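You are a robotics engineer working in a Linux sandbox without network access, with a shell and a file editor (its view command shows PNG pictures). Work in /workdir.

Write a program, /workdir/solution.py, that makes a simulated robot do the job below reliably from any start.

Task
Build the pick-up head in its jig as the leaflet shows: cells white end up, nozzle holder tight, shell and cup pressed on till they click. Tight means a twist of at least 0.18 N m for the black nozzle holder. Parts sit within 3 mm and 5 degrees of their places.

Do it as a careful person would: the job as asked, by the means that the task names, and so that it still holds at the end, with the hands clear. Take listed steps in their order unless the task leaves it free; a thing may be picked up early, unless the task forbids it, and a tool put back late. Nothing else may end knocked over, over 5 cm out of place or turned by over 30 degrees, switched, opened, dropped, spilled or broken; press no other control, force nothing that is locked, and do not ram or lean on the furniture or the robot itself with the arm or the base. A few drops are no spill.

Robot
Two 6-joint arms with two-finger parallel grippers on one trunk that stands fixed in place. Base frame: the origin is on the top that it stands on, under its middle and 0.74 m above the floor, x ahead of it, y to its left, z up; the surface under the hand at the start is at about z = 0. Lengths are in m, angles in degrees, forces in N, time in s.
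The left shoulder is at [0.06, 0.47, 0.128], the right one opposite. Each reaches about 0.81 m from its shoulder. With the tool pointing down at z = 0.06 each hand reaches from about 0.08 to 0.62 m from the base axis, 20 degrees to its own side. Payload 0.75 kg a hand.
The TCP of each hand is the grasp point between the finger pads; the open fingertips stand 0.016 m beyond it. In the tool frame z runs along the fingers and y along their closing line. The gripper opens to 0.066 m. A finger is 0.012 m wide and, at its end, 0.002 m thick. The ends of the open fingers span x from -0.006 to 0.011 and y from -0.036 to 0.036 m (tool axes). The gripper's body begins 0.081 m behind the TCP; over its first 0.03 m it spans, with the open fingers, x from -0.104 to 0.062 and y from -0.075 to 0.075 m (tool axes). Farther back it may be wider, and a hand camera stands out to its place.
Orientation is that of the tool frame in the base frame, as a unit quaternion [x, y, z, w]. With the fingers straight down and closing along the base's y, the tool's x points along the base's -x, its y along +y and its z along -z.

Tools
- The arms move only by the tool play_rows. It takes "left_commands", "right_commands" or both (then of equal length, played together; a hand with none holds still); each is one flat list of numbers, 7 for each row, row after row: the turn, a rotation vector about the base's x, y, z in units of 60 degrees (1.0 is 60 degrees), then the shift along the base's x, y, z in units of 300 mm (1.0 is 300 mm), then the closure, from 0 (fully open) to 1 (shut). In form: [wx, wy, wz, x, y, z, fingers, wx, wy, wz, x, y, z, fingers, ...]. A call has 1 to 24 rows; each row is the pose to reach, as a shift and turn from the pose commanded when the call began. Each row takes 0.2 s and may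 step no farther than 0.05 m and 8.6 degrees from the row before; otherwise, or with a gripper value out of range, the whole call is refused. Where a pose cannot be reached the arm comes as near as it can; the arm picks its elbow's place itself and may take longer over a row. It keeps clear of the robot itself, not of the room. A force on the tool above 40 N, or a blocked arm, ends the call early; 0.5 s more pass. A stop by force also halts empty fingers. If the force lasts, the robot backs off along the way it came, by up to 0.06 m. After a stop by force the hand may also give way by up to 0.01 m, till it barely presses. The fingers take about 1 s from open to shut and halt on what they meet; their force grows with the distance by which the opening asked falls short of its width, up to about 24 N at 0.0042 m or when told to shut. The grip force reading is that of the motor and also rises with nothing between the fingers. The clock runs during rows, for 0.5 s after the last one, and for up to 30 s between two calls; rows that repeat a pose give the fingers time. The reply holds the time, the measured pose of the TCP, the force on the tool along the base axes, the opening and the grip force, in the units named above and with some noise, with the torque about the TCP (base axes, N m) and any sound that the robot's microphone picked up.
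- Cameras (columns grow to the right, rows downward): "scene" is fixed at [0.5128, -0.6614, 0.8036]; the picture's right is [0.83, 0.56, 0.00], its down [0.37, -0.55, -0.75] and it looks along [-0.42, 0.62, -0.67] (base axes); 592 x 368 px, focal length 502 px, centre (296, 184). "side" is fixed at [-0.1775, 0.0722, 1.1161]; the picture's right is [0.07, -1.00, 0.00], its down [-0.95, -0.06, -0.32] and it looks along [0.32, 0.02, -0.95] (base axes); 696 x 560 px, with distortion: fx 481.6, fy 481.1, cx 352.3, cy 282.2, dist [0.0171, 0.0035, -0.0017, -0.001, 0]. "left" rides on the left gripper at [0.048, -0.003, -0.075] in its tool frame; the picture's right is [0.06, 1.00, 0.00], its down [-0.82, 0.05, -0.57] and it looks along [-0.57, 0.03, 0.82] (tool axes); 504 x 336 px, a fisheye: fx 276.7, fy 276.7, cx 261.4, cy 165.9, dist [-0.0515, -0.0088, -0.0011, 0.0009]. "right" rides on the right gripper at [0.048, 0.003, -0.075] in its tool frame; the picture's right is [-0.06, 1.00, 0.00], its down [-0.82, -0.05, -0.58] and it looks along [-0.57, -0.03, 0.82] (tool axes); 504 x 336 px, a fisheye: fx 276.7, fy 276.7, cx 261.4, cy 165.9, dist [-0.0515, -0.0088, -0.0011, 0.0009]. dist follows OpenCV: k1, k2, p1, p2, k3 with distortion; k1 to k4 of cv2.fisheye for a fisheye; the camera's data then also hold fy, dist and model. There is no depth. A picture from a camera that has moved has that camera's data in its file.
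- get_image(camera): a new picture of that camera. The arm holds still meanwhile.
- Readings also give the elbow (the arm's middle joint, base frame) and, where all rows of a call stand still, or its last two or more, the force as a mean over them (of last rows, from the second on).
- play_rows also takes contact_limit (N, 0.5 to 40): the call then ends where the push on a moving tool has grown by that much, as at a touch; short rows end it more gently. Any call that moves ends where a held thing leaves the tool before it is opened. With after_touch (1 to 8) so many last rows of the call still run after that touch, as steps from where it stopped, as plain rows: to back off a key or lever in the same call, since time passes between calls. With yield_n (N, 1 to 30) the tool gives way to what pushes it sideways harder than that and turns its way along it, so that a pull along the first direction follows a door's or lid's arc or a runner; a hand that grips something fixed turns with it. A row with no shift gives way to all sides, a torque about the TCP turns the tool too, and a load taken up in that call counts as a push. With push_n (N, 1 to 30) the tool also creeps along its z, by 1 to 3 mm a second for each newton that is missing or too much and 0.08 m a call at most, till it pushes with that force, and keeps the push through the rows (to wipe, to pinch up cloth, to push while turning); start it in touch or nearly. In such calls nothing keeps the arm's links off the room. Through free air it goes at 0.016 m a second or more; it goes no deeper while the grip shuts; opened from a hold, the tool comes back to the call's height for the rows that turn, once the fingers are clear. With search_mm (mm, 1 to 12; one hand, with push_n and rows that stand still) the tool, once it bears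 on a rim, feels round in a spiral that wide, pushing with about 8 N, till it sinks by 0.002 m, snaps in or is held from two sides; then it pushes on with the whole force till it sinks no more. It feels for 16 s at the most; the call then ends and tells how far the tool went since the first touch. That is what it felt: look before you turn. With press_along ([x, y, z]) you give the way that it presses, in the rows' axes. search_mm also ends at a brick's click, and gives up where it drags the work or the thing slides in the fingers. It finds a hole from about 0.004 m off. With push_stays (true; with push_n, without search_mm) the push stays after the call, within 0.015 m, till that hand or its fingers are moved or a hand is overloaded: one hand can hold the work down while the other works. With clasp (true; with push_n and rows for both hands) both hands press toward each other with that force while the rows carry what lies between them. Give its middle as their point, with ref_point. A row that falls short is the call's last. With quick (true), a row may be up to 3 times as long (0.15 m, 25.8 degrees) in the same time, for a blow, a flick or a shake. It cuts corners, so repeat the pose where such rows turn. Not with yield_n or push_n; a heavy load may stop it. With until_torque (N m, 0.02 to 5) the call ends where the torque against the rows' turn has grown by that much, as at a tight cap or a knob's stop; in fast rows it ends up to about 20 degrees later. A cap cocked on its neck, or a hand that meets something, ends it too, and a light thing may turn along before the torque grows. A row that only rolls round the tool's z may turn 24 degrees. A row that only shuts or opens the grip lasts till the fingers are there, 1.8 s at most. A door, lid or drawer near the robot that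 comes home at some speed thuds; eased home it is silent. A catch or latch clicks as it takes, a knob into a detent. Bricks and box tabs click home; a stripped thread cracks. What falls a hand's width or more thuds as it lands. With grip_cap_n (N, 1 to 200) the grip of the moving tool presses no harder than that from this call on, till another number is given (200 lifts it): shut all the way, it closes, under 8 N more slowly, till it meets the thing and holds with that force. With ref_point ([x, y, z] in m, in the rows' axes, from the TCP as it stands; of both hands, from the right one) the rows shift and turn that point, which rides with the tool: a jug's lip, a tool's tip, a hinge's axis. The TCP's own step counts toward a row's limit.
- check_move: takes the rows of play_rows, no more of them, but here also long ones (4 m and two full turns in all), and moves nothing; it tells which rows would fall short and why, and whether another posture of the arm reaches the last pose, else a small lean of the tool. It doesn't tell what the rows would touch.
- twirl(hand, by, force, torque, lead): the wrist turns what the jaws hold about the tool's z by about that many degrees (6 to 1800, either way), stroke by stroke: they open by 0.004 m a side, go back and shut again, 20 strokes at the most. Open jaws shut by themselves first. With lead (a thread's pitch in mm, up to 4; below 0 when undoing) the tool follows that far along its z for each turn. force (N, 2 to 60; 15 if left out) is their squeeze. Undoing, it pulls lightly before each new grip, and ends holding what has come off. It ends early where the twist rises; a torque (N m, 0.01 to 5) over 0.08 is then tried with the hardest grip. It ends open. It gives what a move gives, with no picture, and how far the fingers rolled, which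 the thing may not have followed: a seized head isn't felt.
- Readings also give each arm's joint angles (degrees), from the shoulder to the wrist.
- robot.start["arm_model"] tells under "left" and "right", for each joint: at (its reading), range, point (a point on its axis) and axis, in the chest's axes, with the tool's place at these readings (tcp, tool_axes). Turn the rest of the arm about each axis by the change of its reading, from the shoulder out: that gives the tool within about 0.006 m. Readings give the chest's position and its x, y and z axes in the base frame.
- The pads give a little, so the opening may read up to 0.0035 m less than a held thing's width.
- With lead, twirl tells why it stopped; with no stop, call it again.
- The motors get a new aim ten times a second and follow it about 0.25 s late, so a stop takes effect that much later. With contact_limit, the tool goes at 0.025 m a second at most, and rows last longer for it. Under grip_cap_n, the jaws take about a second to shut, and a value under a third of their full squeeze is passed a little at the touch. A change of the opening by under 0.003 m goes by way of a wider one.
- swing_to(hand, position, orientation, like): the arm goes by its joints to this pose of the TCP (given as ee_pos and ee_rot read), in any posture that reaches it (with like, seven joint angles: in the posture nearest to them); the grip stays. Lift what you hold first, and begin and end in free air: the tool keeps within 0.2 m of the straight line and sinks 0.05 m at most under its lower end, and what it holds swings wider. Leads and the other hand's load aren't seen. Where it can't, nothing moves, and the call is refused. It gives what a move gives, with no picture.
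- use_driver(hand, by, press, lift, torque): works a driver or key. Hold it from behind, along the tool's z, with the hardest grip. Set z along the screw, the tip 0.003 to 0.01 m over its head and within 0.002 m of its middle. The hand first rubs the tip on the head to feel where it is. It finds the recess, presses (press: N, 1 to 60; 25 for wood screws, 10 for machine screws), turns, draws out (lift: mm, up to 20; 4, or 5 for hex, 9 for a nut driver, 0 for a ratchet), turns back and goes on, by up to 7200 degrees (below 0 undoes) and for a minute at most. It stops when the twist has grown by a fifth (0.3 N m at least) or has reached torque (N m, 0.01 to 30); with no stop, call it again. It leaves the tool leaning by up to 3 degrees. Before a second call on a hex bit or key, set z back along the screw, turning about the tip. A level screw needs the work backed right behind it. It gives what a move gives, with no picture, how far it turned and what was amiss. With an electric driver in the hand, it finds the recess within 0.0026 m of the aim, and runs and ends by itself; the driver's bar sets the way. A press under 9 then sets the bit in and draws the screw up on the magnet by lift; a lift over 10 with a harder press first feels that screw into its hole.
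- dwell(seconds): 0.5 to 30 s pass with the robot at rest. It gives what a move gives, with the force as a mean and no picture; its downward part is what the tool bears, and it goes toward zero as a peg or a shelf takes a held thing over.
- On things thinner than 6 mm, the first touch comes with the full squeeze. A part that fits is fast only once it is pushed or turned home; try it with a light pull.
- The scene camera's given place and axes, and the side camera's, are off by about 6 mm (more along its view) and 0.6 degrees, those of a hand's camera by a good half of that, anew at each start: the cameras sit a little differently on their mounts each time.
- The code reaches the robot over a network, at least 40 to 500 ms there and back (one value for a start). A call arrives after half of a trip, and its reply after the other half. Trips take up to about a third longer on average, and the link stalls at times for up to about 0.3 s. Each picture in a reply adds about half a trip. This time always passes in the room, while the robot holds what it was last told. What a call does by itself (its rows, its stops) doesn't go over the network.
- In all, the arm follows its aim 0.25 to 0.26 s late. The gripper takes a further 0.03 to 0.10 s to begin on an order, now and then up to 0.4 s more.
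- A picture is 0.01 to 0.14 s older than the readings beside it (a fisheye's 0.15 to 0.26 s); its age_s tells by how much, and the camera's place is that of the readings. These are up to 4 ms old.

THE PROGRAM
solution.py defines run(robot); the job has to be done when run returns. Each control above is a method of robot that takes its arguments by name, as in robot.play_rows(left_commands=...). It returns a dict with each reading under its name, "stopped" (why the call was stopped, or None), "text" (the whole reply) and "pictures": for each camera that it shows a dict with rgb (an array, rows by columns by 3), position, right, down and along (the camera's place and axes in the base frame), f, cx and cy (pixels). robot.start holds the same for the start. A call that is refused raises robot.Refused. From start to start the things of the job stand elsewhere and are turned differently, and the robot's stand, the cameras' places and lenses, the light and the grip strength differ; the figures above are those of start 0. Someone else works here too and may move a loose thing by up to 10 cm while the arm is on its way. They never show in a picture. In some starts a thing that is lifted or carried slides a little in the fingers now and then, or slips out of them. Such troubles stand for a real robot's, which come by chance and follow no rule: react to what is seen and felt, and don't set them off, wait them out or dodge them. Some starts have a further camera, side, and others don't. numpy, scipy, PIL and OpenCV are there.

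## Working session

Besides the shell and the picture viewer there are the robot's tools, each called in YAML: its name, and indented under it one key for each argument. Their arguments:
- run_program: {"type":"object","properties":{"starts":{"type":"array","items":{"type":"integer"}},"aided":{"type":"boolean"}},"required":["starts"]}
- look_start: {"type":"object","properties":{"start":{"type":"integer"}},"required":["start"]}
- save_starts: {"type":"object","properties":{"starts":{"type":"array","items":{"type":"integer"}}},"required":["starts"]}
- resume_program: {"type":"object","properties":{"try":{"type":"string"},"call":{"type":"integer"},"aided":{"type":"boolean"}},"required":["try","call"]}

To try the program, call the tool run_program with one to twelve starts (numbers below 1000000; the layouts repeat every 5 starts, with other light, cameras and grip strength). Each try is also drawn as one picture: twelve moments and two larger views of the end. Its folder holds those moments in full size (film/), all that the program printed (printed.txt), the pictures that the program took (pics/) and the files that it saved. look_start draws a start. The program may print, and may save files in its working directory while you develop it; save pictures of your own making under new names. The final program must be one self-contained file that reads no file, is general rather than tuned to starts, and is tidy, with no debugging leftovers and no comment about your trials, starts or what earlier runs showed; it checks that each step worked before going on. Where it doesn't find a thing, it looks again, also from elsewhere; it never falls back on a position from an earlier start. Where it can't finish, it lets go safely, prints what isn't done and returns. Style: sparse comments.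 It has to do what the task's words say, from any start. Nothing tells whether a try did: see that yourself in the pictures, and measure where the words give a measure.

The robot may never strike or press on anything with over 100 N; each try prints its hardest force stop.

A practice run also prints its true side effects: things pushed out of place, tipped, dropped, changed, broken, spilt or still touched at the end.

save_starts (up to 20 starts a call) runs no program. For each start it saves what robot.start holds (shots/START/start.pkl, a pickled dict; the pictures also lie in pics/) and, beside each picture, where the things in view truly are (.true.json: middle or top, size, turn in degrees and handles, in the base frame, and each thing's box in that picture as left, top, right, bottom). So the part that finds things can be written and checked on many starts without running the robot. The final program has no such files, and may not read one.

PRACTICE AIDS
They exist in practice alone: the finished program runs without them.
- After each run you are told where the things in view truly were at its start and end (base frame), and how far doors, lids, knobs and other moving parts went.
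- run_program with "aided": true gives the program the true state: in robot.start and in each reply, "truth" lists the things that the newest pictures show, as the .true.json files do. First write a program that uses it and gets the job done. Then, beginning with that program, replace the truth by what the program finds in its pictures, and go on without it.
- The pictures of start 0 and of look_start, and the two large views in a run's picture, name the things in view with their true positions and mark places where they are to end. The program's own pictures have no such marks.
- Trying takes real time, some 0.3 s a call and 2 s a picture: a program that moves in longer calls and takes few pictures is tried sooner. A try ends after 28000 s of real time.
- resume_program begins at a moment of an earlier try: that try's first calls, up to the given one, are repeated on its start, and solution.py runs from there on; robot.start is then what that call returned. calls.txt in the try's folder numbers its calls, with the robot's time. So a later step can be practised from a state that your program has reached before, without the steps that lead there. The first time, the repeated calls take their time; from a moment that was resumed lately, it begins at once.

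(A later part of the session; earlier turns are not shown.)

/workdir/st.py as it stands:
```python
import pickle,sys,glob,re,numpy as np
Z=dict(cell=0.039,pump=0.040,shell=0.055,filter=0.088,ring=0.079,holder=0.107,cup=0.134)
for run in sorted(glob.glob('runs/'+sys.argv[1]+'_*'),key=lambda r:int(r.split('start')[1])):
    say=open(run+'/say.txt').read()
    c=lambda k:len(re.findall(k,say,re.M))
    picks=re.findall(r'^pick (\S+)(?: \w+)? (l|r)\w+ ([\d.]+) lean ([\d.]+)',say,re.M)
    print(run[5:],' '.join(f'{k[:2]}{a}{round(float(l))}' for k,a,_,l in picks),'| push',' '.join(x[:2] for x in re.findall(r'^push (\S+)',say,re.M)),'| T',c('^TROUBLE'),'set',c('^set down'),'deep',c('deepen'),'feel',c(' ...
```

run_program:
  starts: [118,120,121,122,123,124,125,126,127,128,129]
  aided: false

```text
start 118: the program ran to its end; ended at 1696 s after 1014 calls; force stops 0; side effects: none; picture: runs/053_start118/film.png
truly, at the start (base frame, m): purple cell middle [0.009, 0.309, 0.029], turned 102.0 degrees; purple cell middle [0.018, 0.265, 0.029], turned 102.0 degrees; small air pump middle [0.027, 0.221, 0.03], turned 102.0 degrees; yellow filter middle [0.036, 0.177, 0.016], turned 102.0 degrees; green seal ring middle [0.027, -0.118, 0.015], turned 68.0 degrees; white shell middle [0.248, 0.142, 0.035], turned -74.0 degrees; black nozzle holder middle [0.144, -0.174, 0.026], turned 117.0 degrees; red suction cup middle [0.189, -0.29, 0.009], turned 115.0 degrees; leaflet middle [0.389, -0.58, 0.133], turned -90.0 degrees; leaflet middle [0.392, 0.15, 0.133], turned -89.0 degrees; white sample box right lid wing middle [0.151, -0.549, 0.002], turned to 0.0 degrees (shut 90.0, open 0.0); white sample box right back ear middle [0.162, -0.65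, 0.002], turned to 0.0 degrees (shut 90.0, open 0.0); white sample box lid middle [0.05, -0.552, 0.002], turned to -0.0 degrees (shut 90.0, open 0.0); parts block middle [0.023, 0.243, 0.007], turned -78.0 degrees; white sample box back wall middle [0.05, -0.649, 0.002], turned to -0.0 degrees (shut 90.0, open 0.0)
truly, at the end (base frame, m): purple cell middle [0.1, 0.03, 0.039], turned -34.0 degrees; purple cell middle [0.1, 0.049, 0.039], turned 143.0 degrees; small air pump middle [0.081, 0.039, 0.04], turned -124.0 degrees; green seal ring middle [0.09, 0.04, 0.079], turned 7.0 degrees; white shell middle [0.09, 0.04, 0.055], turned -91.0 degrees; black nozzle holder middle [0.09, 0.04, 0.107], turned 115.0 degrees; red suction cup middle [0.09, 0.04, 0.134], turned 144.0 degrees; leaflet middle [0.389, -0.58, 0.133], turned -90.0 degrees; leaflet middle [0.392, 0.15, 0.133], turned -89.0 degrees; white sample box right lid wing middle [0.151, -0.549, 0.002], turned to 0.0 degrees (shut 90.0, open 0.0); white sample box lid middle [0.05, -0.552, 0.002], turned to -0.0 degrees (shut 90.0, open 0.0); parts block middle [0.023, 0.24, 0.007], turned -78.0 degrees; white sample box right back ear middle [0.162, -0.65, 0.002], turned to 0.0 degrees (shut 90.0, open 0.0)
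truly, parts that move: white sample box right lid wing turns from 90 (shut) to 0 (open) degrees: 0 at the start, 0 to 0 on the way, 0 at the end; white sample box right back ear turns from 90 (shut) to 0 (open) degrees: 0 at the start, 0 to 0 on the way, 0 at the end; white sample box lid turns from 90 (shut) to 0 (open) degrees: -0 at the start, -0 to -0 on the way, -0 at the end; white sample box back wall turns from 90 (shut) to 0 (open) degrees: -0 at the start, -0 to -0 on the way, -0 at the end; white sample box right side turns from 90 (shut) to 0 (open) degrees: -0 at the start, -0 to -0 on the way, -0 at the end; white sample box left lid wing turns from 90 (shut) to 0 (open) degrees: 0 at the start, 0 to 0 on the way, 0 at the end
Fitting the seal ring: the right arm was stopped (stopped in row 11 (right hand): the held thing left the tool; the commanded pose is now the measured one).
The pick-up head is built.

start 120: the program ran to its end; ended at 980 s after 636 calls; force stops 0; side effects: none; picture: runs/053_start120/film.png
truly, at the start (base frame, m): purple cell middle [0.015, 0.256, 0.029], turned 103.0 degrees; purple cell middle [0.026, 0.212, 0.029], turned 103.0 degrees; small air pump middle [0.036, 0.168, 0.03], turned 103.0 degrees; yellow filter middle [0.046, 0.124, 0.016], turned 103.0 degrees; green seal ring middle [0.171, -0.023, 0.015], turned 82.0 degrees; white shell middle [0.164, 0.212, 0.035], turned -95.0 degrees; black nozzle holder middle [0.117, -0.131, 0.026], turned 128.0 degrees; red suction cup middle [0.211, -0.146, 0.009], turned 115.0 degrees; leaflet middle [0.439, -0.53, 0.133], turned -90.0 degrees; white sample box right lid wing middle [0.201, -0.499, 0.002], turned to 0.0 degrees (shut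 90.0, open 0.0); white sample box right back ear middle [0.212, -0.6, 0.002], turned to 0.0 degrees (shut 90.0, open 0.0); white sample box right side middle [0.212, -0.702, 0.002], turned to -0.0 degrees (shut 90.0, open 0.0); white sample box lid middle [0.1, -0.502, 0.002], turned to -0.0 degrees (shut 90.0, open 0.0); white sample box lid flap middle [0.1, -0.41, 0.002], turned to 0.0 degrees (shut 90.0, open 0.0); white sample box back wall middle [0.1, -0.599, 0.002], turned to -0.0 degrees (shut 90.0, open 0.0); grey end plate middle [0.14, 0.09, 0.018], turned -90.0 degrees
truly, at the end (base frame, m): purple cell middle [0.15, 0.08, 0.039], turned 126.0 degrees; purple cell middle [0.15, 0.099, 0.039], turned 121.0 degrees; small air pump middle [0.131, 0.089, 0.04], turned 169.0 degrees; yellow filter middle [0.14, 0.09, 0.088], turned 123.0 degrees; green seal ring middle [0.14, 0.09, 0.079], turned 78.0 degrees; white shell middle [0.14, 0.09, 0.055], turned -90.0 degrees; black nozzle holder middle [0.14, 0.09, 0.107], turned 121.0 degrees; red suction cup middle [0.14, 0.09, 0.134], turned 133.0 degrees; leaflet middle [0.439, -0.53, 0.133], turned -90.0 degrees; white sample box right lid wing middle [0.201, -0.499, 0.002], turned to 0.0 degrees (shut 90.0, open 0.0); white sample box lid flap middle [0.1, -0.41, 0.002], turned to 0.0 degrees (shut 90.0, open 0.0); white sample box lid middle [0.1, -0.502, 0.002], turned to -0.0 degrees (shut 90.0, open 0.0); white sample box right back ear middle [0.212, -0.6, 0.002], turned to 0.0 degrees (shut 90.0, open 0.0); white sample box back wall middle [0.1, -0.599, 0.002], turned to -0.0 degrees (shut 90.0, open 0.0); leaflet middle [0.425, -0.046, 0.133], turned -83.0 degrees; parts block middle [0.03,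 0.191, 0.007], turned -77.0 degrees
truly, parts that move: white sample box right lid wing turns from 90 (shut) to 0 (open) degrees: 0 at the start, 0 to 0 on the way, 0 at the end; white sample box right back ear turns from 90 (shut) to 0 (open) degrees: 0 at the start, 0 to 0 on the way, 0 at the end; white sample box right side turns from 90 (shut) to 0 (open) degrees: -0 at the start, -0 to -0 on the way, -0 at the end; white sample box lid turns from 90 (shut) to 0 (open) degrees: -0 at the start, -0 to -0 on the way, -0 at the end; white sample box lid flap turns from 90 (shut) to 0 (open) degrees: 0 at the start, 0 to 0 on the way, 0 at the end; white sample box back wall turns from 90 (shut) to 0 (open) degrees: -0 at the start, -0 to -0 on the way, -0 at the end
The pick-up head is built.

start 121: the program ran to its end; ended at 1152 s after 827 calls; force stops 0; side effects: none; picture: runs/053_start121/film.png
truly, at the start (base frame, m): purple cell middle [0.064, 0.304, 0.029], turned 87.0 degrees; purple cell middle [0.061, 0.259, 0.029], turned 87.0 degrees; small air pump middle [0.058, 0.214, 0.03], turned 87.0 degrees; yellow filter middle [0.056, 0.169, 0.016], turned 87.0 degrees; green seal ring middle [0.131, -0.076, 0.015], turned 74.0 degrees; white shell middle [0.243, 0.225, 0.035], turned -88.0 degrees; black nozzle holder middle [0.039, -0.076, 0.026], turned 95.0 degrees; red suction cup middle [0.109, -0.152, 0.009], turned 117.0 degrees; leaflet middle [0.389, -0.58, 0.133], turned -90.0 degrees; white sample box right lid wing middle [0.151, -0.549, 0.002], turned to 0.0 degrees (shut 90.0, open 0.0); white sample box right back ear middle [0.162, -0.65, 0.002], turned to 0.0 degrees (shut 90.0, open 0.0); white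 sample box lid middle [0.05, -0.552, 0.002], turned to -0.0 degrees (shut 90.0, open 0.0); parts block middle [0.06, 0.236, 0.007], turned -93.0 degrees; white sample box back wall middle [0.05, -0.649, 0.002], turned to -0.0 degrees (shut 90.0, open 0.0)
truly, at the end (base frame, m): purple cell middle [0.099, 0.03, 0.039], turned 101.0 degrees; purple cell middle [0.099, 0.049, 0.039], turned 88.0 degrees; small air pump middle [0.08, 0.04, 0.04], turned 157.0 degrees; yellow filter middle [0.09, 0.04, 0.088], turned 97.0 degrees; green seal ring middle [0.09, 0.04, 0.079], turned 63.0 degrees; white shell middle [0.09, 0.04, 0.055], turned -90.0 degrees; black nozzle holder middle [0.09, 0.04, 0.107], turned 97.0 degrees; red suction cup middle [0.09, 0.04, 0.134], turned 123.0 degrees; leaflet middle [0.389, -0.58, 0.133], turned -90.0 degrees; white sample box right lid wing middle [0.151, -0.549, 0.002], turned to 0.0 degrees (shut 90.0, open 0.0); parts block middle [0.06, 0.236, 0.007], turned -93.0 degrees; leaflet middle [0.313, -0.055, 0.133], turned -100.0 degrees; white sample box lid middle [0.05, -0.552, 0.002], turned to -0.0 degrees (shut 90.0, open 0.0); white sample box right back ear middle [0.162, -0.65, 0.002], turned to 0.0 degrees (shut 90.0, open 0.0); seal rest middle [0.126, -0.076, 0.008], turned -106.0 degrees; white sample box back wall middle [0.05, -0.649, 0.002], turned to -0.0 degrees (shut 90.0, open 0.0)
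truly, parts that move: white sample box right lid wing turns from 90 (shut) to 0 (open) degrees: 0 at the start, 0 to 0 on the way, 0 at the end; white sample box right back ear turns from 90 (shut) to 0 (open) degrees: 0 at the start, 0 to 0 on the way, 0 at the end; white sample box lid turns from 90 (shut) to 0 (open) degrees: -0 at the start, -0 to -0 on the way, -0 at the end; white sample box back wall turns from 90 (shut) to 0 (open) degrees: -0 at the start, -0 to -0 on the way, -0 at the end; white sample box right side turns from 90 (shut) to 0 (open) degrees: -0 at the start, -0 to -0 on the way, -0 at the end; white sample box left lid wing turns from 90 (shut) to 0 (open) degrees: 0 at the start, 0 to 0 on the way, 0 at the end
The pick-up head is built.

start 122: the program ran to its end; ended at 1329 s after 719 calls; force stops 0; side effects: none; picture: runs/053_start122/film.png
truly, at the start (base frame, m): purple cell middle [0.003, 0.338, 0.029], turned 93.0 degrees; purple cell middle [0.005, 0.293, 0.029], turned 93.0 degrees; small air pump middle [0.007, 0.248, 0.03], turned 93.0 degrees; yellow filter middle [0.009, 0.203, 0.016], turned 93.0 degrees; green seal ring middle [0.033, -0.097, 0.015], turned 63.0 degrees; white shell middle [0.104, 0.336, 0.035], turned -98.0 degrees; black nozzle holder middle [0.173, 0.001, 0.026], turned 103.0 degrees; red suction cup middle [0.131, -0.231, 0.009], turned 115.0 degrees; leaflet middle [0.439, -0.53, 0.133], turned -90.0 degrees; white sample box right lid wing middle [0.201, -0.499, 0.002], turned to 0.0 degrees (shut 90.0, open 0.0); white sample box right back ear middle [0.212, -0.6, 0.002], turned to 0.0 degrees (shut 90.0, open 0.0); white sample box right side middle [0.212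, -0.702, 0.002], turned to -0.0 degrees (shut 90.0, open 0.0); white sample box lid middle [0.1, -0.502, 0.002], turned to -0.0 degrees (shut 90.0, open 0.0); white sample box back wall middle [0.1, -0.599, 0.002], turned to -0.0 degrees (shut 90.0, open 0.0); leaflet middle [0.369, 0.106, 0.133], turned -92.0 degrees; white sample box middle [0.1, -0.702, 0.002], turned 0.0 degrees
truly, at the end (base frame, m): purple cell middle [0.15, 0.08, 0.039], turned 148.0 degrees; purple cell middle [0.151, 0.099, 0.039], turned 121.0 degrees; small air pump middle [0.131, 0.09, 0.04], turned 170.0 degrees; yellow filter middle [0.141, 0.089, 0.088], turned 109.0 degrees; green seal ring middle [0.058, -0.113, 0.014], turned 79.0 degrees; white shell middle [0.14, 0.09, 0.055], turned -90.0 degrees; black nozzle holder middle [0.173, 0.001, 0.026], turned 103.0 degrees; red suction cup middle [0.131, -0.231, 0.009], turned 115.0 degrees; leaflet middle [0.439, -0.53, 0.133], turned -90.0 degrees; white sample box right lid wing middle [0.201, -0.499, 0.002], turned to 0.0 degrees (shut 90.0, open 0.0); white sample box lid flap middle [0.1, -0.41, 0.002], turned to 0.0 degrees (shut 90.0, open 0.0); white sample box lid middle [0.1, -0.502, 0.002], turned to -0.0 degrees (shut 90.0, open 0.0); leaflet middle [0.369, 0.106, 0.133], turned -92.0 degrees; white sample box right back ear middle [0.212, -0.6, 0.002], turned to 0.0 degrees (shut 90.0, open 0.0); parts block middle [0.006, 0.27, 0.007], turned -87.0 degrees; white sample box back wall middle [0.1, -0.599, 0.002], turned to -0.0 degrees (shut 90.0, open 0.0)
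truly, parts that move: white sample box right lid wing turns from 90 (shut) to 0 (open) degrees: 0 at the start, 0 to 0 on the way, 0 at the end; white sample box right back ear turns from 90 (shut) to 0 (open) degrees: 0 at the start, 0 to 0 on the way, 0 at the end; white sample box right side turns from 90 (shut) to 0 (open) degrees: -0 at the start, -0 to -0 on the way, -0 at the end; white sample box lid turns from 90 (shut) to 0 (open) degrees: -0 at the start, -0 to -0 on the way, -0 at the end; white sample box back wall turns from 90 (shut) to 0 (open) degrees: -0 at the start, -0 to -0 on the way, -0 at the end; white sample box lid flap turns from 90 (shut) to 0 (open) degrees: 0 at the start, 0 to 0 on the way, 0 at the end
Fitting the seal ring: the seal ring could not be picked up.
Fitting the seal ring: the seal ring could not be picked up.
Fitting the seal ring: the seal ring could not be picked up.
Fitting the seal ring: the seal ring could not be picked up.
Fitting the seal ring: the seal ring could not be picked up.
Fitting the seal ring: the seal ring could not be picked up.
Fitting the seal ring: the seal ring could not be picked up.
Fitting the seal ring: the seal ring could not be picked up.
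Fitting the seal ring: the seal ring could not be picked up.
Fitting the seal ring: the seal ring could not be picked up.
Gave up: the seal ring could not be fitted. Not fitted: seal ring, nozzle holder, cup.

start 123: the program ran to its end; ended at 939 s after 669 calls; force stops 0; side effects: none; picture: runs/053_start123/film.png
truly, at the start (base frame, m): purple cell middle [0.009, 0.309, 0.029], turned 102.0 degrees; purple cell middle [0.018, 0.265, 0.029], turned 102.0 degrees; small air pump middle [0.027, 0.221, 0.03], turned 102.0 degrees; yellow filter middle [0.036, 0.177, 0.016], turned 102.0 degrees; green seal ring middle [0.027, -0.118, 0.015], turned 68.0 degrees; white shell middle [0.248, 0.142, 0.035], turned -74.0 degrees; black nozzle holder middle [0.144, -0.174, 0.026], turned 117.0 degrees; red suction cup middle [0.189, -0.29, 0.009], turned 115.0 degrees; leaflet middle [0.389, -0.58, 0.133], turned -90.0 degrees; white sample box right lid wing middle [0.151, -0.549, 0.002], turned to 0.0 degrees (shut 90.0, open 0.0); white sample box right back ear middle [0.162, -0.65, 0.002], turned to 0.0 degrees (shut 90.0, open 0.0); leaflet middle [0.392, 0.15, 0.133], turned -89.0 degrees; white sample box lid middle [0.05, -0.552, 0.002], turned to -0.0 degrees (shut 90.0, open 0.0); white sample box back wall middle [0.05, -0.649, 0.002], turned to -0.0 degrees (shut 90.0, open 0.0)
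truly, at the end (base frame, m): purple cell middle [0.1, 0.03, 0.039], turned -37.0 degrees; purple cell middle [0.1, 0.049, 0.039], turned 142.0 degrees; small air pump middle [0.081, 0.04, 0.04], turned -122.0 degrees; yellow filter middle [0.09, 0.04, 0.088], turned 113.0 degrees; green seal ring middle [0.09, 0.04, 0.079], turned 62.0 degrees; white shell middle [0.09, 0.04, 0.055], turned -90.0 degrees; black nozzle holder middle [0.09, 0.04, 0.107], turned 126.0 degrees; red suction cup middle [0.09, 0.04, 0.134], turned 155.0 degrees; leaflet middle [0.389, -0.58, 0.133], turned -90.0 degrees; leaflet middle [0.392, 0.15, 0.133], turned -89.0 degrees; white sample box right lid wing middle [0.151, -0.549, 0.002], turned to 0.0 degrees (shut 90.0, open 0.0); white sample box lid middle [0.05, -0.552, 0.002], turned to -0.0 degrees (shut 90.0, open 0.0); parts block middle [0.023, 0.24, 0.007], turned -78.0 degrees; white sample box right back ear middle [0.162, -0.65, 0.002], turned to 0.0 degrees (shut 90.0, open 0.0)
truly, parts that move: white sample box right lid wing turns from 90 (shut) to 0 (open) degrees: 0 at the start, 0 to 0 on the way, 0 at the end; white sample box right back ear turns from 90 (shut) to 0 (open) degrees: 0 at the start, 0 to 0 on the way, 0 at the end; white sample box lid turns from 90 (shut) to 0 (open) degrees: -0 at the start, -0 to -0 on the way, -0 at the end; white sample box back wall turns from 90 (shut) to 0 (open) degrees: -0 at the start, -0 to -0 on the way, -0 at the end; white sample box right side turns from 90 (shut) to 0 (open) degrees: -0 at the start, -0 to -0 on the way, -0 at the end; white sample box left lid wing turns from 90 (shut) to 0 (open) degrees: 0 at the start, 0 to 0 on the way, 0 at the end
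The pick-up head is built.

start 124: the program ran to its end; ended at 1283 s after 855 calls; force stops 0; side effects: none; picture: runs/053_start124/film.png
truly, at the start (base frame, m): purple cell middle [0.104, -0.301, 0.029], turned -119.0 degrees; purple cell middle [0.126, -0.261, 0.029], turned -119.0 degrees; small air pump middle [0.148, -0.222, 0.03], turned -119.0 degrees; yellow filter middle [0.17, -0.183, 0.016], turned -119.0 degrees; green seal ring middle [0.055, 0.095, 0.015], turned -58.0 degrees; white shell middle [0.018, -0.308, 0.035], turned 97.0 degrees; black nozzle holder middle [0.098, -0.034, 0.026], turned -129.0 degrees; red suction cup middle [-0.036, 0.131, 0.009], turned -98.0 degrees; seal rest middle [0.055, 0.095, 0.008], turned 122.0 degrees; parts block middle [0.137, -0.242, 0.007], turned 61.0 degrees; grey end plate middle [0.01, -0.14, 0.018], turned 90.0 degrees
truly, at the end (base frame, m): purple cell middle [0.0, -0.13, 0.039], turned -126.0 degrees; purple cell middle [0.0, -0.149, 0.039], turned -70.0 degrees; small air pump middle [0.019, -0.14, 0.04], turned 32.0 degrees; yellow filter middle [0.01, -0.14, 0.088], turned -99.0 degrees; green seal ring middle [0.01, -0.139, 0.079], turned -55.0 degrees; white shell middle [0.01, -0.14, 0.055], turned 89.0 degrees; black nozzle holder middle [0.01, -0.14, 0.107], turned -96.0 degrees; red suction cup middle [0.01, -0.14, 0.134], turned -60.0 degrees; white sample box left lid wing middle [0.152, 0.449, 0.002], turned to 0.0 degrees (shut 90.0, open 0.0); parts block middle [0.138, -0.241, 0.007], turned 61.0 degrees; white sample box left back ear middle [0.162, 0.55, 0.002], turned to 0.0 degrees (shut 90.0, open 0.0); white sample box lid flap middle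 [0.05, 0.36, 0.002], turned to 0.0 degrees (shut 90.0, open 0.0); white sample box lid middle [0.05, 0.452, 0.002], turned to -0.0 degrees (shut 90.0, open 0.0); white sample box back wall middle [0.05, 0.549, 0.002], turned to -0.0 degrees (shut 90.0, open 0.0); white sample box left side middle [0.162, 0.652, 0.002], turned to 0.0 degrees (shut 90.0, open 0.0)
truly, parts that move: white sample box lid flap turns from 90 (shut) to 0 (open) degrees: 0 at the start, 0 to 0 on the way, 0 at the end; white sample box left lid wing turns from 90 (shut) to 0 (open) degrees: 0 at the start, 0 to 0 on the way, 0 at the end; white sample box lid turns from 90 (shut) to 0 (open) degrees: -0 at the start, -0 to -0 on the way, -0 at the end; white sample box left back ear turns from 90 (shut) to 0 (open) degrees: 0 at the start, 0 to 0 on the way, 0 at the end; white sample box back wall turns from 90 (shut) to 0 (open) degrees: -0 at the start, -0 to -0 on the way, -0 at the end; white sample box right lid wing turns from 90 (shut) to 0 (open) degrees: 0 at the start, 0 to 0 on the way, 0 at the end; white sample box left side turns from 90 (shut) to 0 (open) degrees: 0 at the start, 0 to 0 on the way, 0 at the end
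The pick-up head is built.

start 125: the program ran to its end; ended at 999 s after 716 calls; force stops 0; side effects: none; picture: runs/053_start125/film.png
truly, at the start (base frame, m): purple cell middle [0.015, 0.256, 0.029], turned 103.0 degrees; purple cell middle [0.026, 0.212, 0.029], turned 103.0 degrees; small air pump middle [0.036, 0.168, 0.03], turned 103.0 degrees; yellow filter middle [0.046, 0.124, 0.016], turned 103.0 degrees; green seal ring middle [0.171, -0.023, 0.015], turned 82.0 degrees; white shell middle [0.164, 0.212, 0.035], turned -95.0 degrees; black nozzle holder middle [0.117, -0.131, 0.026], turned 128.0 degrees; red suction cup middle [0.211, -0.146, 0.009], turned 115.0 degrees; leaflet middle [0.439, -0.53, 0.133], turned -90.0 degrees; white sample box right lid wing middle [0.201, -0.499, 0.002], turned to 0.0 degrees (shut 90.0, open 0.0); white sample box right back ear middle [0.212, -0.6, 0.002], turned to 0.0 degrees (shut 90.0, open 0.0); white sample box right side middle [0.212, -0.702, 0.002], turned to -0.0 degrees (shut 90.0, open 0.0); white sample box lid middle [0.1, -0.502, 0.002], turned to -0.0 degrees (shut 90.0, open 0.0); white sample box lid flap middle [0.1, -0.41, 0.002], turned to 0.0 degrees (shut 90.0, open 0.0); white sample box back wall middle [0.1, -0.599, 0.002], turned to -0.0 degrees (shut 90.0, open 0.0); grey end plate middle [0.14, 0.09, 0.018], turned -90.0 degrees
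truly, at the end (base frame, m): purple cell middle [0.15, 0.08, 0.039], turned 127.0 degrees; purple cell middle [0.149, 0.099, 0.039], turned 122.0 degrees; small air pump middle [0.131, 0.089, 0.04], turned 169.0 degrees; yellow filter middle [0.14, 0.09, 0.088], turned 113.0 degrees; green seal ring middle [0.139, 0.089, 0.079], turned 72.0 degrees; white shell middle [0.14, 0.09, 0.055], turned -91.0 degrees; black nozzle holder middle [0.14, 0.09, 0.107], turned 120.0 degrees; red suction cup middle [0.14, 0.09, 0.134], turned 113.0 degrees; leaflet middle [0.439, -0.53, 0.133], turned -90.0 degrees; white sample box right lid wing middle [0.201, -0.499, 0.002], turned to 0.0 degrees (shut 90.0, open 0.0); white sample box lid flap middle [0.1, -0.41, 0.002], turned to 0.0 degrees (shut 90.0, open 0.0); white sample box lid middle [0.1, -0.502, 0.002], turned to -0.0 degrees (shut 90.0, open 0.0); white sample box right back ear middle [0.212, -0.6, 0.002], turned to 0.0 degrees (shut 90.0, open 0.0); white sample box back wall middle [0.1, -0.599, 0.002], turned to -0.0 degrees (shut 90.0, open 0.0); parts block middle [0.03, 0.192, 0.007], turned -77.0 degrees; grey end plate middle [0.14, 0.09, 0.018], turned -90.0 degrees
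truly, parts that move: white sample box right lid wing turns from 90 (shut) to 0 (open) degrees: 0 at the start, 0 to 0 on the way, 0 at the end; white sample box right back ear turns from 90 (shut) to 0 (open) degrees: 0 at the start, 0 to 0 on the way, 0 at the end; white sample box right side turns from 90 (shut) to 0 (open) degrees: -0 at the start, -0 to -0 on the way, -0 at the end; white sample box lid turns from 90 (shut) to 0 (open) degrees: -0 at the start, -0 to -0 on the way, -0 at the end; white sample box lid flap turns from 90 (shut) to 0 (open) degrees: 0 at the start, 0 to 0 on the way, 0 at the end; white sample box back wall turns from 90 (shut) to 0 (open) degrees: -0 at the start, -0 to -0 on the way, -0 at the end
The pick-up head is built.

start 126: the program ran to its end; ended at 1515 s after 914 calls; force stops 0; side effects: none; picture: runs/053_start126/film.png
truly, at the start (base frame, m): purple cell middle [0.064, 0.304, 0.029], turned 87.0 degrees; purple cell middle [0.061, 0.259, 0.029], turned 87.0 degrees; small air pump middle [0.058, 0.214, 0.03], turned 87.0 degrees; yellow filter middle [0.056, 0.169, 0.016], turned 87.0 degrees; green seal ring middle [0.131, -0.076, 0.015], turned 74.0 degrees; white shell middle [0.242, 0.225, 0.035], turned -88.0 degrees; black nozzle holder middle [0.039, -0.076, 0.026], turned 95.0 degrees; red suction cup middle [0.109, -0.152, 0.009], turned 117.0 degrees; leaflet middle [0.313, -0.054, 0.133], turned -100.0 degrees; seal rest middle [0.131, -0.076, 0.008], turned -106.0 degrees; grey end plate middle [0.09, 0.04, 0.018], turned -90.0 degrees; parts block middle [0.06, 0.236, 0.007], turned -93.0 degrees
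truly, at the end (base frame, m): purple cell middle [0.1, 0.031, 0.039], turned 100.0 degrees; purple cell middle [0.1, 0.049, 0.039], turned 89.0 degrees; small air pump middle [0.08, 0.04, 0.04], turned 146.0 degrees; yellow filter middle [0.09, 0.04, 0.088], turned 120.0 degrees; green seal ring middle [0.09, 0.039, 0.079], turned 75.0 degrees; white shell middle [0.09, 0.04, 0.055], turned -92.0 degrees; black nozzle holder middle [0.09, 0.04, 0.107], turned 87.0 degrees; red suction cup middle [0.09, 0.04, 0.134], turned 121.0 degrees; leaflet middle [0.389, -0.58, 0.133], turned -90.0 degrees; white sample box right lid wing middle [0.152, -0.549, 0.002], turned to 0.0 degrees (shut 90.0, open 0.0); parts block middle [0.059, 0.235, 0.007], turned -93.0 degrees; leaflet middle [0.313, -0.054, 0.133], turned -100.0 degrees; white sample box lid middle [0.05, -0.552, 0.002], turned to -0.0 degrees (shut 90.0, open 0.0); white sample box right back ear middle [0.162, -0.65, 0.002], turned to 0.0 degrees (shut 90.0, open 0.0); seal rest middle [0.126, -0.076, 0.008], turned -106.0 degrees; white sample box back wall middle [0.05, -0.649, 0.002], turned to -0.0 degrees (shut 90.0, open 0.0)
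truly, parts that move: white sample box right lid wing turns from 90 (shut) to 0 (open) degrees: 0 at the start, 0 to 0 on the way, 0 at the end; white sample box lid turns from 90 (shut) to 0 (open) degrees: -0 at the start, -0 to -0 on the way, -0 at the end; white sample box right back ear turns from 90 (shut) to 0 (open) degrees: 0 at the start, 0 to 0 on the way, 0 at the end; white sample box back wall turns from 90 (shut) to 0 (open) degrees: -0 at the start, -0 to -0 on the way, -0 at the end; white sample box left lid wing turns from 90 (shut) to 0 (open) degrees: 0 at the start, 0 to 0 on the way, 0 at the end
The pick-up head is built.

start 127: the program ran to its end; ended at 1245 s after 800 calls; force stops 0; side effects: none; picture: runs/053_start127/film.png
truly, at the start (base frame, m): purple cell middle [0.003, 0.338, 0.029], turned 93.0 degrees; purple cell middle [0.005, 0.293, 0.029], turned 93.0 degrees; small air pump middle [0.007, 0.248, 0.03], turned 93.0 degrees; yellow filter middle [0.009, 0.203, 0.016], turned 93.0 degrees; green seal ring middle [0.033, -0.097, 0.015], turned 63.0 degrees; white shell middle [0.104, 0.336, 0.035], turned -98.0 degrees; black nozzle holder middle [0.173, 0.001, 0.026], turned 103.0 degrees; red suction cup middle [0.131, -0.231, 0.009], turned 115.0 degrees; leaflet middle [0.439, -0.53, 0.133], turned -90.0 degrees; white sample box right lid wing middle [0.201, -0.499, 0.002], turned to 0.0 degrees (shut 90.0, open 0.0); white sample box right back ear middle [0.212, -0.6, 0.002], turned to 0.0 degrees (shut 90.0, open 0.0); leaflet middle [0.369, 0.106, 0.133], turned -92.0 degrees; white sample box right side middle [0.212, -0.702, 0.002], turned to -0.0 degrees (shut 90.0, open 0.0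); white sample box lid middle [0.1, -0.502, 0.002], turned to -0.0 degrees (shut 90.0, open 0.0); white sample box lid flap middle [0.1, -0.41, 0.002], turned to 0.0 degrees (shut 90.0, open 0.0); white sample box back wall middle [0.1, -0.599, 0.002], turned to -0.0 degrees (shut 90.0, open 0.0)
truly, at the end (base frame, m): purple cell middle [0.15, 0.08, 0.039], turned 146.0 degrees; purple cell middle [0.15, 0.099, 0.039], turned 121.0 degrees; small air pump middle [0.131, 0.09, 0.04], turned -99.0 degrees; yellow filter middle [0.14, 0.089, 0.088], turned 120.0 degrees; green seal ring middle [0.14, 0.089, 0.079], turned 58.0 degrees; white shell middle [0.14, 0.09, 0.055], turned -90.0 degrees; black nozzle holder middle [0.14, 0.09, 0.107], turned 91.0 degrees; red suction cup middle [0.14, 0.09, 0.134], turned 95.0 degrees; leaflet middle [0.439, -0.53, 0.133], turned -90.0 degrees; white sample box right lid wing middle [0.201, -0.499, 0.002], turned to 0.0 degrees (shut 90.0, open 0.0); white sample box lid flap middle [0.1, -0.41, 0.002], turned to 0.0 degrees (shut 90.0, open 0.0); white sample box lid middle [0.1, -0.502, 0.002], turned to -0.0 degrees (shut 90.0, open 0.0); leaflet middle [0.369, 0.106, 0.133], turned -92.0 degrees; white sample box right back ear middle [0.212, -0.6, 0.002], turned to 0.0 degrees (shut 90.0, open 0.0); parts block middle [0.006, 0.27, 0.007], turned -87.0 degrees; white sample box back wall middle [0.1, -0.599, 0.002], turned to -0.0 degrees (shut 90.0, open 0.0)
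truly, parts that move: white sample box right lid wing turns from 90 (shut) to 0 (open) degrees: 0 at the start, 0 to 0 on the way, 0 at the end; white sample box right back ear turns from 90 (shut) to 0 (open) degrees: 0 at the start, 0 to 0 on the way, 0 at the end; white sample box right side turns from 90 (shut) to 0 (open) degrees: -0 at the start, -0 to -0 on the way, -0 at the end; white sample box lid turns from 90 (shut) to 0 (open) degrees: -0 at the start, -0 to -0 on the way, -0 at the end; white sample box lid flap turns from 90 (shut) to 0 (open) degrees: 0 at the start, 0 to 0 on the way, 0 at the end; white sample box back wall turns from 90 (shut) to 0 (open) degrees: -0 at the start, -0 to -0 on the way, -0 at the end
Fitting the seal ring: the right arm was stopped (stopped in row 17 (right hand): the held thing left the tool; the commanded pose is now the measured one).
Fitting the cup: the right arm fell short.
The pick-up head is built.

start 128: the program ran to its end; ended at 1250 s after 835 calls; force stops 0; side effects: none; picture: runs/053_start128/film.png
truly, at the start (base frame, m): purple cell middle [0.009, 0.309, 0.029], turned 102.0 degrees; purple cell middle [0.018, 0.265, 0.029], turned 102.0 degrees; small air pump middle [0.027, 0.221, 0.03], turned 102.0 degrees; yellow filter middle [0.036, 0.177, 0.016], turned 102.0 degrees; green seal ring middle [0.027, -0.118, 0.015], turned 68.0 degrees; white shell middle [0.248, 0.142, 0.035], turned -74.0 degrees; black nozzle holder middle [0.144, -0.174, 0.026], turned 117.0 degrees; red suction cup middle [0.189, -0.29, 0.009], turned 115.0 degrees; leaflet middle [0.392, 0.15, 0.133], turned -89.0 degrees; leaflet middle [0.389, -0.58, 0.133], turned -90.0 degrees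; white sample box right lid wing middle [0.151, -0.549, 0.002], turned to 0.0 degrees (shut 90.0, open 0.0); parts block middle [0.023, 0.243, 0.007], turned -78.0 degrees; white sample box right back ear middle [0.162, -0.65, 0.002], turned to 0.0 degrees (shut 90.0, open 0.0); white sample box lid middle [0.05, -0.552, 0.002], turned to -0.0 degrees (shut 90.0, open 0.0); grey end plate middle [0.09, 0.04, 0.018], turned -90.0 degrees; white sample box back wall middle [0.05, -0.649, 0.002], turned to -0.0 degrees (shut 90.0, open 0.0)
truly, at the end (base frame, m): purple cell middle [0.1, 0.03, 0.039], turned -33.0 degrees; purple cell middle [0.1, 0.049, 0.039], turned 143.0 degrees; small air pump middle [0.081, 0.041, 0.04], turned -124.0 degrees; yellow filter middle [0.09, 0.04, 0.088], turned 116.0 degrees; green seal ring middle [0.089, 0.04, 0.079], turned 55.0 degrees; white shell middle [0.09, 0.04, 0.055], turned -91.0 degrees; black nozzle holder middle [0.09, 0.04, 0.107], turned 116.0 degrees; red suction cup middle [0.09, 0.04, 0.134], turned 149.0 degrees; leaflet middle [0.389, -0.58, 0.133], turned -90.0 degrees; leaflet middle [0.392, 0.15, 0.133], turned -89.0 degrees; white sample box right lid wing middle [0.151, -0.549, 0.002], turned to 0.0 degrees (shut 90.0, open 0.0); white sample box lid middle [0.05, -0.552, 0.002], turned to -0.0 degrees (shut 90.0, open 0.0); white sample box right back ear middle [0.162, -0.65, 0.002], turned to 0.0 degrees (shut 90.0, open 0.0); parts block middle [0.023, 0.241, 0.007], turned -78.0 degrees; white sample box back wall middle [0.05, -0.649, 0.002], turned to -0.0 degrees (shut 90.0, open 0.0)
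truly, parts that move: white sample box right lid wing turns from 90 (shut) to 0 (open) degrees: 0 at the start, 0 to 0 on the way, 0 at the end; white sample box right back ear turns from 90 (shut) to 0 (open) degrees: 0 at the start, 0 to 0 on the way, 0 at the end; white sample box lid turns from 90 (shut) to 0 (open) degrees: -0 at the start, -0 to -0 on the way, -0 at the end; white sample box back wall turns from 90 (shut) to 0 (open) degrees: -0 at the start, -0 to -0 on the way, -0 at the end; white sample box right side turns from 90 (shut) to 0 (open) degrees: -0 at the start, -0 to -0 on the way, -0 at the end; white sample box left lid wing turns from 90 (shut) to 0 (open) degrees: 0 at the start, 0 to 0 on the way, 0 at the end
The pick-up head is built.

start 129: the program ran to its end; ended at 1499 s after 877 calls; force stops 0; side effects: none; picture: runs/053_start129/film.png
truly, at the start (base frame, m): purple cell middle [0.104, -0.301, 0.029], turned -119.0 degrees; purple cell middle [0.126, -0.261, 0.029], turned -119.0 degrees; small air pump middle [0.148, -0.222, 0.03], turned -119.0 degrees; yellow filter middle [0.17, -0.183, 0.016], turned -119.0 degrees; green seal ring middle [0.055, 0.095, 0.015], turned -58.0 degrees; white shell middle [0.018, -0.308, 0.035], turned 97.0 degrees; black nozzle holder middle [0.098, -0.034, 0.026], turned -129.0 degrees; red suction cup middle [-0.036, 0.131, 0.009], turned -98.0 degrees; parts block middle [0.137, -0.242, 0.007], turned 61.0 degrees; seal rest middle [0.055, 0.095, 0.008], turned 122.0 degrees; grey end plate middle [0.01, -0.14, 0.018], turned 90.0 degrees
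truly, at the end (base frame, m): purple cell middle [0.0, -0.13, 0.039], turned 18.0 degrees; purple cell middle [0.0, -0.149, 0.039], turned -70.0 degrees; small air pump middle [0.019, -0.14, 0.04], turned 22.0 degrees; yellow filter middle [0.01, -0.14, 0.088], turned -117.0 degrees; green seal ring middle [0.01, -0.14, 0.079], turned -52.0 degrees; white shell middle [0.01, -0.14, 0.055], turned 90.0 degrees; black nozzle holder middle [0.01, -0.14, 0.107], turned -101.0 degrees; red suction cup middle [0.01, -0.14, 0.134], turned -109.0 degrees; white sample box left lid wing middle [0.152, 0.449, 0.002], turned to 0.0 degrees (shut 90.0, open 0.0); parts block middle [0.139, -0.239, 0.007], turned 61.0 degrees; white sample box left back ear middle [0.162, 0.55, 0.002], turned to 0.0 degrees (shut 90.0, open 0.0); white sample box lid flap middle [0.05, 0.36, 0.002], turned to 0.0 degrees (shut 90.0, open 0.0); white sample box lid middle [0.05, 0.452, 0.002], turned to -0.0 degrees (shut 90.0, open 0.0); white sample box back wall middle [0.05, 0.549, 0.002], turned to -0.0 degrees (shut 90.0, open 0.0); white sample box left side middle [0.162, 0.652, 0.002], turned to 0.0 degrees (shut 90.0, open 0.0); white sample box right lid wing middle [-0.051, 0.449, 0.002], turned to 0.0 degrees (shut 90.0, open 0.0)
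truly, parts that move: white sample box lid flap turns from 90 (shut) to 0 (open) degrees: 0 at the start, 0 to 0 on the way, 0 at the end; white sample box left lid wing turns from 90 (shut) to 0 (open) degrees: 0 at the start, 0 to 0 on the way, 0 at the end; white sample box lid turns from 90 (shut) to 0 (open) degrees: -0 at the start, -0 to -0 on the way, -0 at the end; white sample box right lid wing turns from 90 (shut) to 0 (open) degrees: 0 at the start, 0 to 0 on the way, 0 at the end; white sample box left back ear turns from 90 (shut) to 0 (open) degrees: 0 at the start, 0 to 0 on the way, 0 at the end; white sample box back wall turns from 90 (shut) to 0 (open) degrees: -0 at the start, -0 to -0 on the way, -0 at the end; white sample box right back ear turns from 90 (shut) to 0 (open) degrees: 0 at the start, 0 to 0 on the way, 0 at the end; white sample box left side turns from 90 (shut) to 0 (open) degrees: 0 at the start, 0 to 0 on the way, 0 at the end
The pick-up head is built.
```

```bash
cd /workdir; python3 st.py 053; grep -n "checkpoint 5" runs/053_start122/say.txt; awk '/checkpoint 5/{f=1} f' runs/053_start122/say.txt | grep -v "route\|  sink" | cut -c1-200 | head -90
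```

```text
053_start118 cel12 cel20 pul0 shl0 fil0 ser0 ser6 nor0 cur0 | push cu | T 1 set 0 deep 0 feel 0 enter 8 pop 18 ring ['18.91', '19.35']
053_start120 cel0 cel0 pul0 shl0 fil0 sel0 nor12 cur12 | push cu | T 0 set 0 deep 0 feel 0 enter 7 pop 0 ring ['16.93']
053_start121 cel6 cel20 pul0 shl0 fil0 sel0 nol6 cur0 | push cu | T 0 set 0 deep 0 feel 1 enter 7 pop 0 ring ['18.55']
053_start122 cel6 cel36 pul0 shl28 fil0 ser0 ser0 ser0 ser0 ser0 ser0 ser0 ser0 ser0 ser0 ser0 ser0 ser0 ser0 ser0 ser0 ser0 ser0 ser0 ser0 ser0 ser0 ser0 ser0 ser0 ser0 ser0 ser0 ser0 ser0 ser0 ser0 ser0 ser0 ser0 ser0 ser0 ser0 ser0 ser0 ser0 ser0 ser0 ser0 ser0 ser0 ser0 ser0 ser0 ser0 ser0 ser0 ser0 ser0 ser0 ser0 ser0 ser0 ser0 ser0 | push  | T 10 set 0 deep 0 feel 0 enter 15 pop 0 ring []
053_start123 cel12 cel20 pul0 shl0 fil0 ser0 nor0 cur0 | push cu | T 0 set 0 deep 0 feel 0 enter 7 pop 0 ring ['18.79']
053_start124 cer0 cer12 pur0 shr6 fir0 ser0 nor0 cul28 | push se cu | T 0 set 0 deep 0 feel 0 enter 6 pop 14 ring ['17.']
053_start125 cel0 cel0 pul0 shl0 fil0 sel0 nor12 cur12 | push cu | T 0 set 0 deep 0 feel 1 enter 7 pop 14 ring ['18.06']
053_start126 cel6 cel20 pul0 shl0 fil0 sel0 nol6 cur0 | push se cu | T 0 set 0 deep 0 feel 0 enter 6 pop 17 ring ['19.21']
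053_start127 cel6 cel36 pul0 shl28 fil0 ser0 sel0 sel0 nol0 cur12 cur12 | push ce cu | T 2 set 0 deep 0 feel 1 enter 8 pop 0 ring ['19.16', '17.17']
053_start128 cel12 cel20 pul0 shl6 fil0 ser0 nor0 cur0 | push cu | T 0 set 0 deep 0 feel 1 enter 6 pop 0 ring ['18.58']
053_start129 cer6 cer20 pur0 shr36 fir0 ser0 nor0 cur28 | push cu | T 0 set 0 deep 0 feel 1 enter 6 pop 0 ring ['18.22']
281:== checkpoint 5 call 268 t None
== checkpoint 5 call 268 t None
pick seal ring right 0.6 lean 0.0 yaw 80.73487495705011
 look56 c271 [ 0.    0.02  0.03 -0.09  0.03  0.06] jig:0.91 shel:0.93 seal:0.93 nozz:0.31 
 look57 c273 [ 0.13 -0.42 -0.21 -0.06  0.04 -0.07] jig:0.75 seal:0.82 
 look58 c280 [ 0.02  0.07  0.2   0.07 -0.06  0.07] jig:0.91 seal:0.88 
 look59 c282 [ 0.13 -0.04 -0.18 -0.   -0.02  0.  ] seal:0.89 
 look60 c285 [ 0.09  0.05 -0.15  0.   -0.   -0.01] seal:0.73 
 MISSED [ 0.04  0.66 -0.84  0.05 -0.2  -0.09] 0.0 [-0.4 -1.1  1.1]
 look61 c301 [-0.21  0.05  0.02  0.05  0.05  0.06] jig:0.90 nozz:0.67 
  enter seal ring 0.6197837916304597 0.6293706293706294 [  46.08 -101.29   14.5 ] [ 0. -0.  1.]
 look62 c303 [-0.35  0.27  0.68 -0.09 -0.05 -0.08] jig:0.90 shel:0.85 nozz:0.94 filt:0.78 
  enter seal ring 0.7195789986478447 0.9245283018867925 [  46.53 -101.72   14.5 ] [0. 0. 1.]
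pick seal ring right 0.59 lean 0.0 yaw 49.92307629089288
 look63 c305 [ 0.57 -0.35 -0.11  0.12 -0.01 -0.1 ] jig:0.90 shel:0.82 seal:0.54 nozz:0.96 cup:0.95 
 look64 c307 [-0.05 -0.24 -0.38  0.1   0.1   0.02] jig:0.88 seal:0.50 nozz:0.95 cup:0.91 
 look65 c313 [-0.05  0.    0.12 -0.03  0.06 -0.02] jig:0.88 seal:0.53 nozz:0.95 cup:0.88 
 look66 c315 [ 0.2  -0.1  -0.21  0.01 -0.06 -0.  ] seal:0.62 nozz:0.96 cup:0.93 
 look67 c319 [-0.13 -0.02 -0.14 -0.01  0.02  0.01] seal:0.54 nozz:1.00 cup:0.94 
 MISSED [-0.35 -0.78 -1.14 -0.03 -0.14  0.11] 0.0 [0.1 2.4 1.7]
 look68 c331 [ 0.    0.04  0.31 -0.03 -0.08  0.06] jig:0.92 nozz:0.97 cup:1.00 
  enter seal ring 0.5771673241229327 0.5251798561151079 [  52.43 -109.05   14.49] [ 0. -0.  1.]
  enter seal ring 0.5376415001847681 0.3333333333333333 [ 41.  -97.    2.5] [0. 0. 1.]
 look69 c333 [-0.51  0.6   0.5  -0.04  0.07  0.06] jig:0.90 shel:0.80 nozz:0.85 filt:1.00 
  enter seal ring 0.6653501873990492 0.9722222222222222 [  52.42 -109.56   14.5 ] [0. 0. 1.]
pick seal ring right 0.65 lean 0.0 yaw 20.014795381907135
 look70 c335 [ 0.46 -0.93 -0.67  0.06 -0.08 -0.19] seal:0.59 nozz:0.96 cup:0.90 
 look71 c337 [ 0.03  0.03 -0.23  0.04  0.07  0.13] seal:0.45 nozz:0.93 cup:0.85 
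 look72 c343 [ 0.12  0.07  0.03 -0.01 -0.05  0.01] seal:0.40 nozz:0.97 cup:0.96 
 look73 c345 [-0.06  0.02  0.15 -0.04  0.   -0.02] seal:0.56 cup:0.79 
 look74 c351 [-0.11  0.2  -0.18 -0.03 -0.04 -0.01] seal:0.46 
 MISSED [ 0.03 -0.33  0.03  0.02  0.05 -0.09] 0.0 [0.1 0.9 1.2]
 look75 c364 [ 0.17  0.16  0.11  0.07 -0.04 -0.03] nozz:0.90 cup:0.91 
  enter seal ring 0.5114271234819044 0.5 [  56.2  -119.55   14.5 ] [-0. -0.  1.]
 look76 c366 [-0.81  0.16  0.68 -0.06  0.2   0.14] jig:0.91 shel:0.82 nozz:0.94 filt:0.83 
 look77 c368 [ 0.08 -0.08 -0.11 -0.09 -0.08 -0.02] shel:0.79 nozz:0.89 filt:0.93 
  enter seal ring 0.7372135214099563 0.9024390243902439 [  55.6  -120.08   14.5 ] [ 0. -0.  1.]
pick seal ring right 0.57 lean 0.0 yaw 90.0623251592323
 look78 c370 [-0.26 -0.04  0.15  0.06  0.01  0.04] jig:0.97 shel:0.82 seal:0.76 nozz:0.50 
 look79 c372 [ 0.08 -0.08 -0.43 -0.08 -0.01 -0.03] jig:0.88 seal:0.60 
 look80 c379 [-0.02  0.03  0.15  0.02 -0.03  0.02] jig:0.91 seal:0.59 
 look81 c381 [ 0.06 -0.14 -0.   -0.03 -0.02 -0.01] jig:1.00 seal:0.70 
 look82 c385 [ 0.06  0.12  0.   -0.01 -0.03 -0.01] seal:0.67 
 MISSED [ 0.16  0.6   0.1   0.26  0.11 -0.02] 0.0 [-0.8  1.3  2.1]
 look83 c402 [-0.06  0.05 -0.03  0.11  0.09 -0.03] jig:0.94 nozz:0.85 
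  enter seal ring 0.6937137028511607 0.703125 [  63.77 -119.6    14.5 ] [ 0. -0.  1.]
pick seal ring right 0.66 lean 0.0 yaw 160.00641341307187
 look84 c404 [-0.69 -0.06  0.02 -0.1   0.08 -0.05] jig:0.96 shel:0.76 seal:0.82 nozz:0.68 
 look85 c406 [-0.19 -0.36 -0.05 -0.04 -0.05 -0.06] jig:0.87 seal:0.62 nozz:0.80 
 look86 c412 [ 0.01 -0.04 -0.19  0.   -0.04 -0.03] jig:0.89 seal:0.68 nozz:0.88 
 look87 c414 [-0.37  0.04  0.16  0.03 -0.04  0.04] jig:0.85 seal:0.69 nozz:0.89 
 look88 c420 [ 0.21  0.11 -0.11 -0.05  0.01  0.03] jig:0.68 seal:0.70 
 MISSED [ 0.14  0.86  1.75  0.23 -0.44 -0.07] 0.0097 [ 0.5 -1.3  8.8]
 look89 c434 [ 0.23  0.05  0.02  0.04 -0.06 -0.11] jig:0.94 shel:0.95 nozz:0.87 
  enter seal ring 0.7211118998915452 0.6834532374100719 [  63.5 -114.9   14.5] [ 0. -0.  1.]
pick seal ring right 0.88 lean 0.0 yaw 349.99720239825524
 look90 c438 [ 0.93  0.03  0.11  0.03 -0.03 -0.25] jig:0.97 seal:0.53 
 look91 c440 [-0.01  0.04 -0.01  0.    0.01  0.04] seal:0.42 
TROUBLE the seal ring could not be picked up call 440
pick seal ring right 0.59 lean 0.0 yaw 350.0286729936568
 look92 c448 [ 0.05 -0.02  0.25  0.03 -0.03 -0.02] jig:0.88 seal:0.63 
 look93 c450 [-0.02  0.04 -0.04 -0.    0.02  0.04] seal:0.38 
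pick seal ring right 0.59 lean 0.0 yaw 349.9731416896632
 look94 c452 [-0.17 -0.08 -0.05 -0.05  0.04 -0.01] jig:0.86 seal:0.57 
 look95 c454 [ 0.01  0.05 -0.03  0.    0.01  0.04] seal:0.37 
pick seal ring right 0.58 lean 0.0 yaw 349.9410960904821
 look96 c456 [-0.44 -0.06  0.08 -0.02  0.05  0.11] jig:0.88 seal:0.56 
 look97 c458 [ 0.06  0.04 -0.03  0.01 -0.    0.02] seal:0.39 
pick seal ring right 0.58 lean 0.0 yaw 350.0848069814334
 look98 c460 [ 0.39  0.06  0.12  0.05 -0.08 -0.12] jig:0.89 seal:0.57 
 look99 c462 [ 0.    0.03 -0.04 -0.    0.01  0.03] seal:0.38 
pick seal ring right 0.58 lean 0.0 yaw 350.09538653126947
 look100 c464 [ 0.1  -0.2   0.15 -0.02 -0.05 -0.09] jig:0.92 seal:0.55 
 look101 c466 [-0.01  0.05 -0.05  0.    0.02  0.04] seal:0.39 
pick seal ring right 0.59 lean 0.0 yaw 350.1498149153608
 look102 c468 [-0.03  0.06  0.19  0.04  0.   -0.02] jig:0.94 seal:0.59 
 look103 c470 [-0.01  0.04 -0.07 -0.    0.01  0.03] seal:0.39 
TROUBLE the seal ring could not be picked up call 470
pick seal ring right 0.58 lean 0.0 yaw 350.12127703372965
 look104 c478 [ 0.18 -0.17 -0.01 -0.09 -0.01  0.  ] jig:0.86 seal:0.56 
 look105 c480 [-0.03  0.05 -0.05  0.01  0.01  0.03] seal:0.37 
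pick seal ring right 0.58 lean 0.0 yaw 350.1170255884849
 look106 c482 [-0.09 -0.02  0.05 -0.    0.   -0.03] jig:0.90 seal:0.55 
 look107 c484 [-0.01  0.05 -0.05  0.01  0.01  0.03] seal:0.40 
pick seal ring right 0.58 lean 0.0 yaw 350.0838192495373
 look108 c486 [ 0.16  0.04  0.12 -0.02 -0.03  0.01] jig:0.89 seal:0.57 
 look109 c488 [-0.04  0.04 -0.06  0.01  0.01  0.02] seal:0.36 
pick seal ring right 0.57 lean 0.0 yaw 350.1706100306535
 look110 c490 [-0.16 -0.04  0.13 -0.    0.02  0.  ] jig:0.89 seal:0.60 
 look111 c492 [-0.01  0.04 -0.06  0.01  0.01  0.02] seal:0.36 
pick seal ring right 0.57 lean 0.0 yaw 350.28560841591536
```

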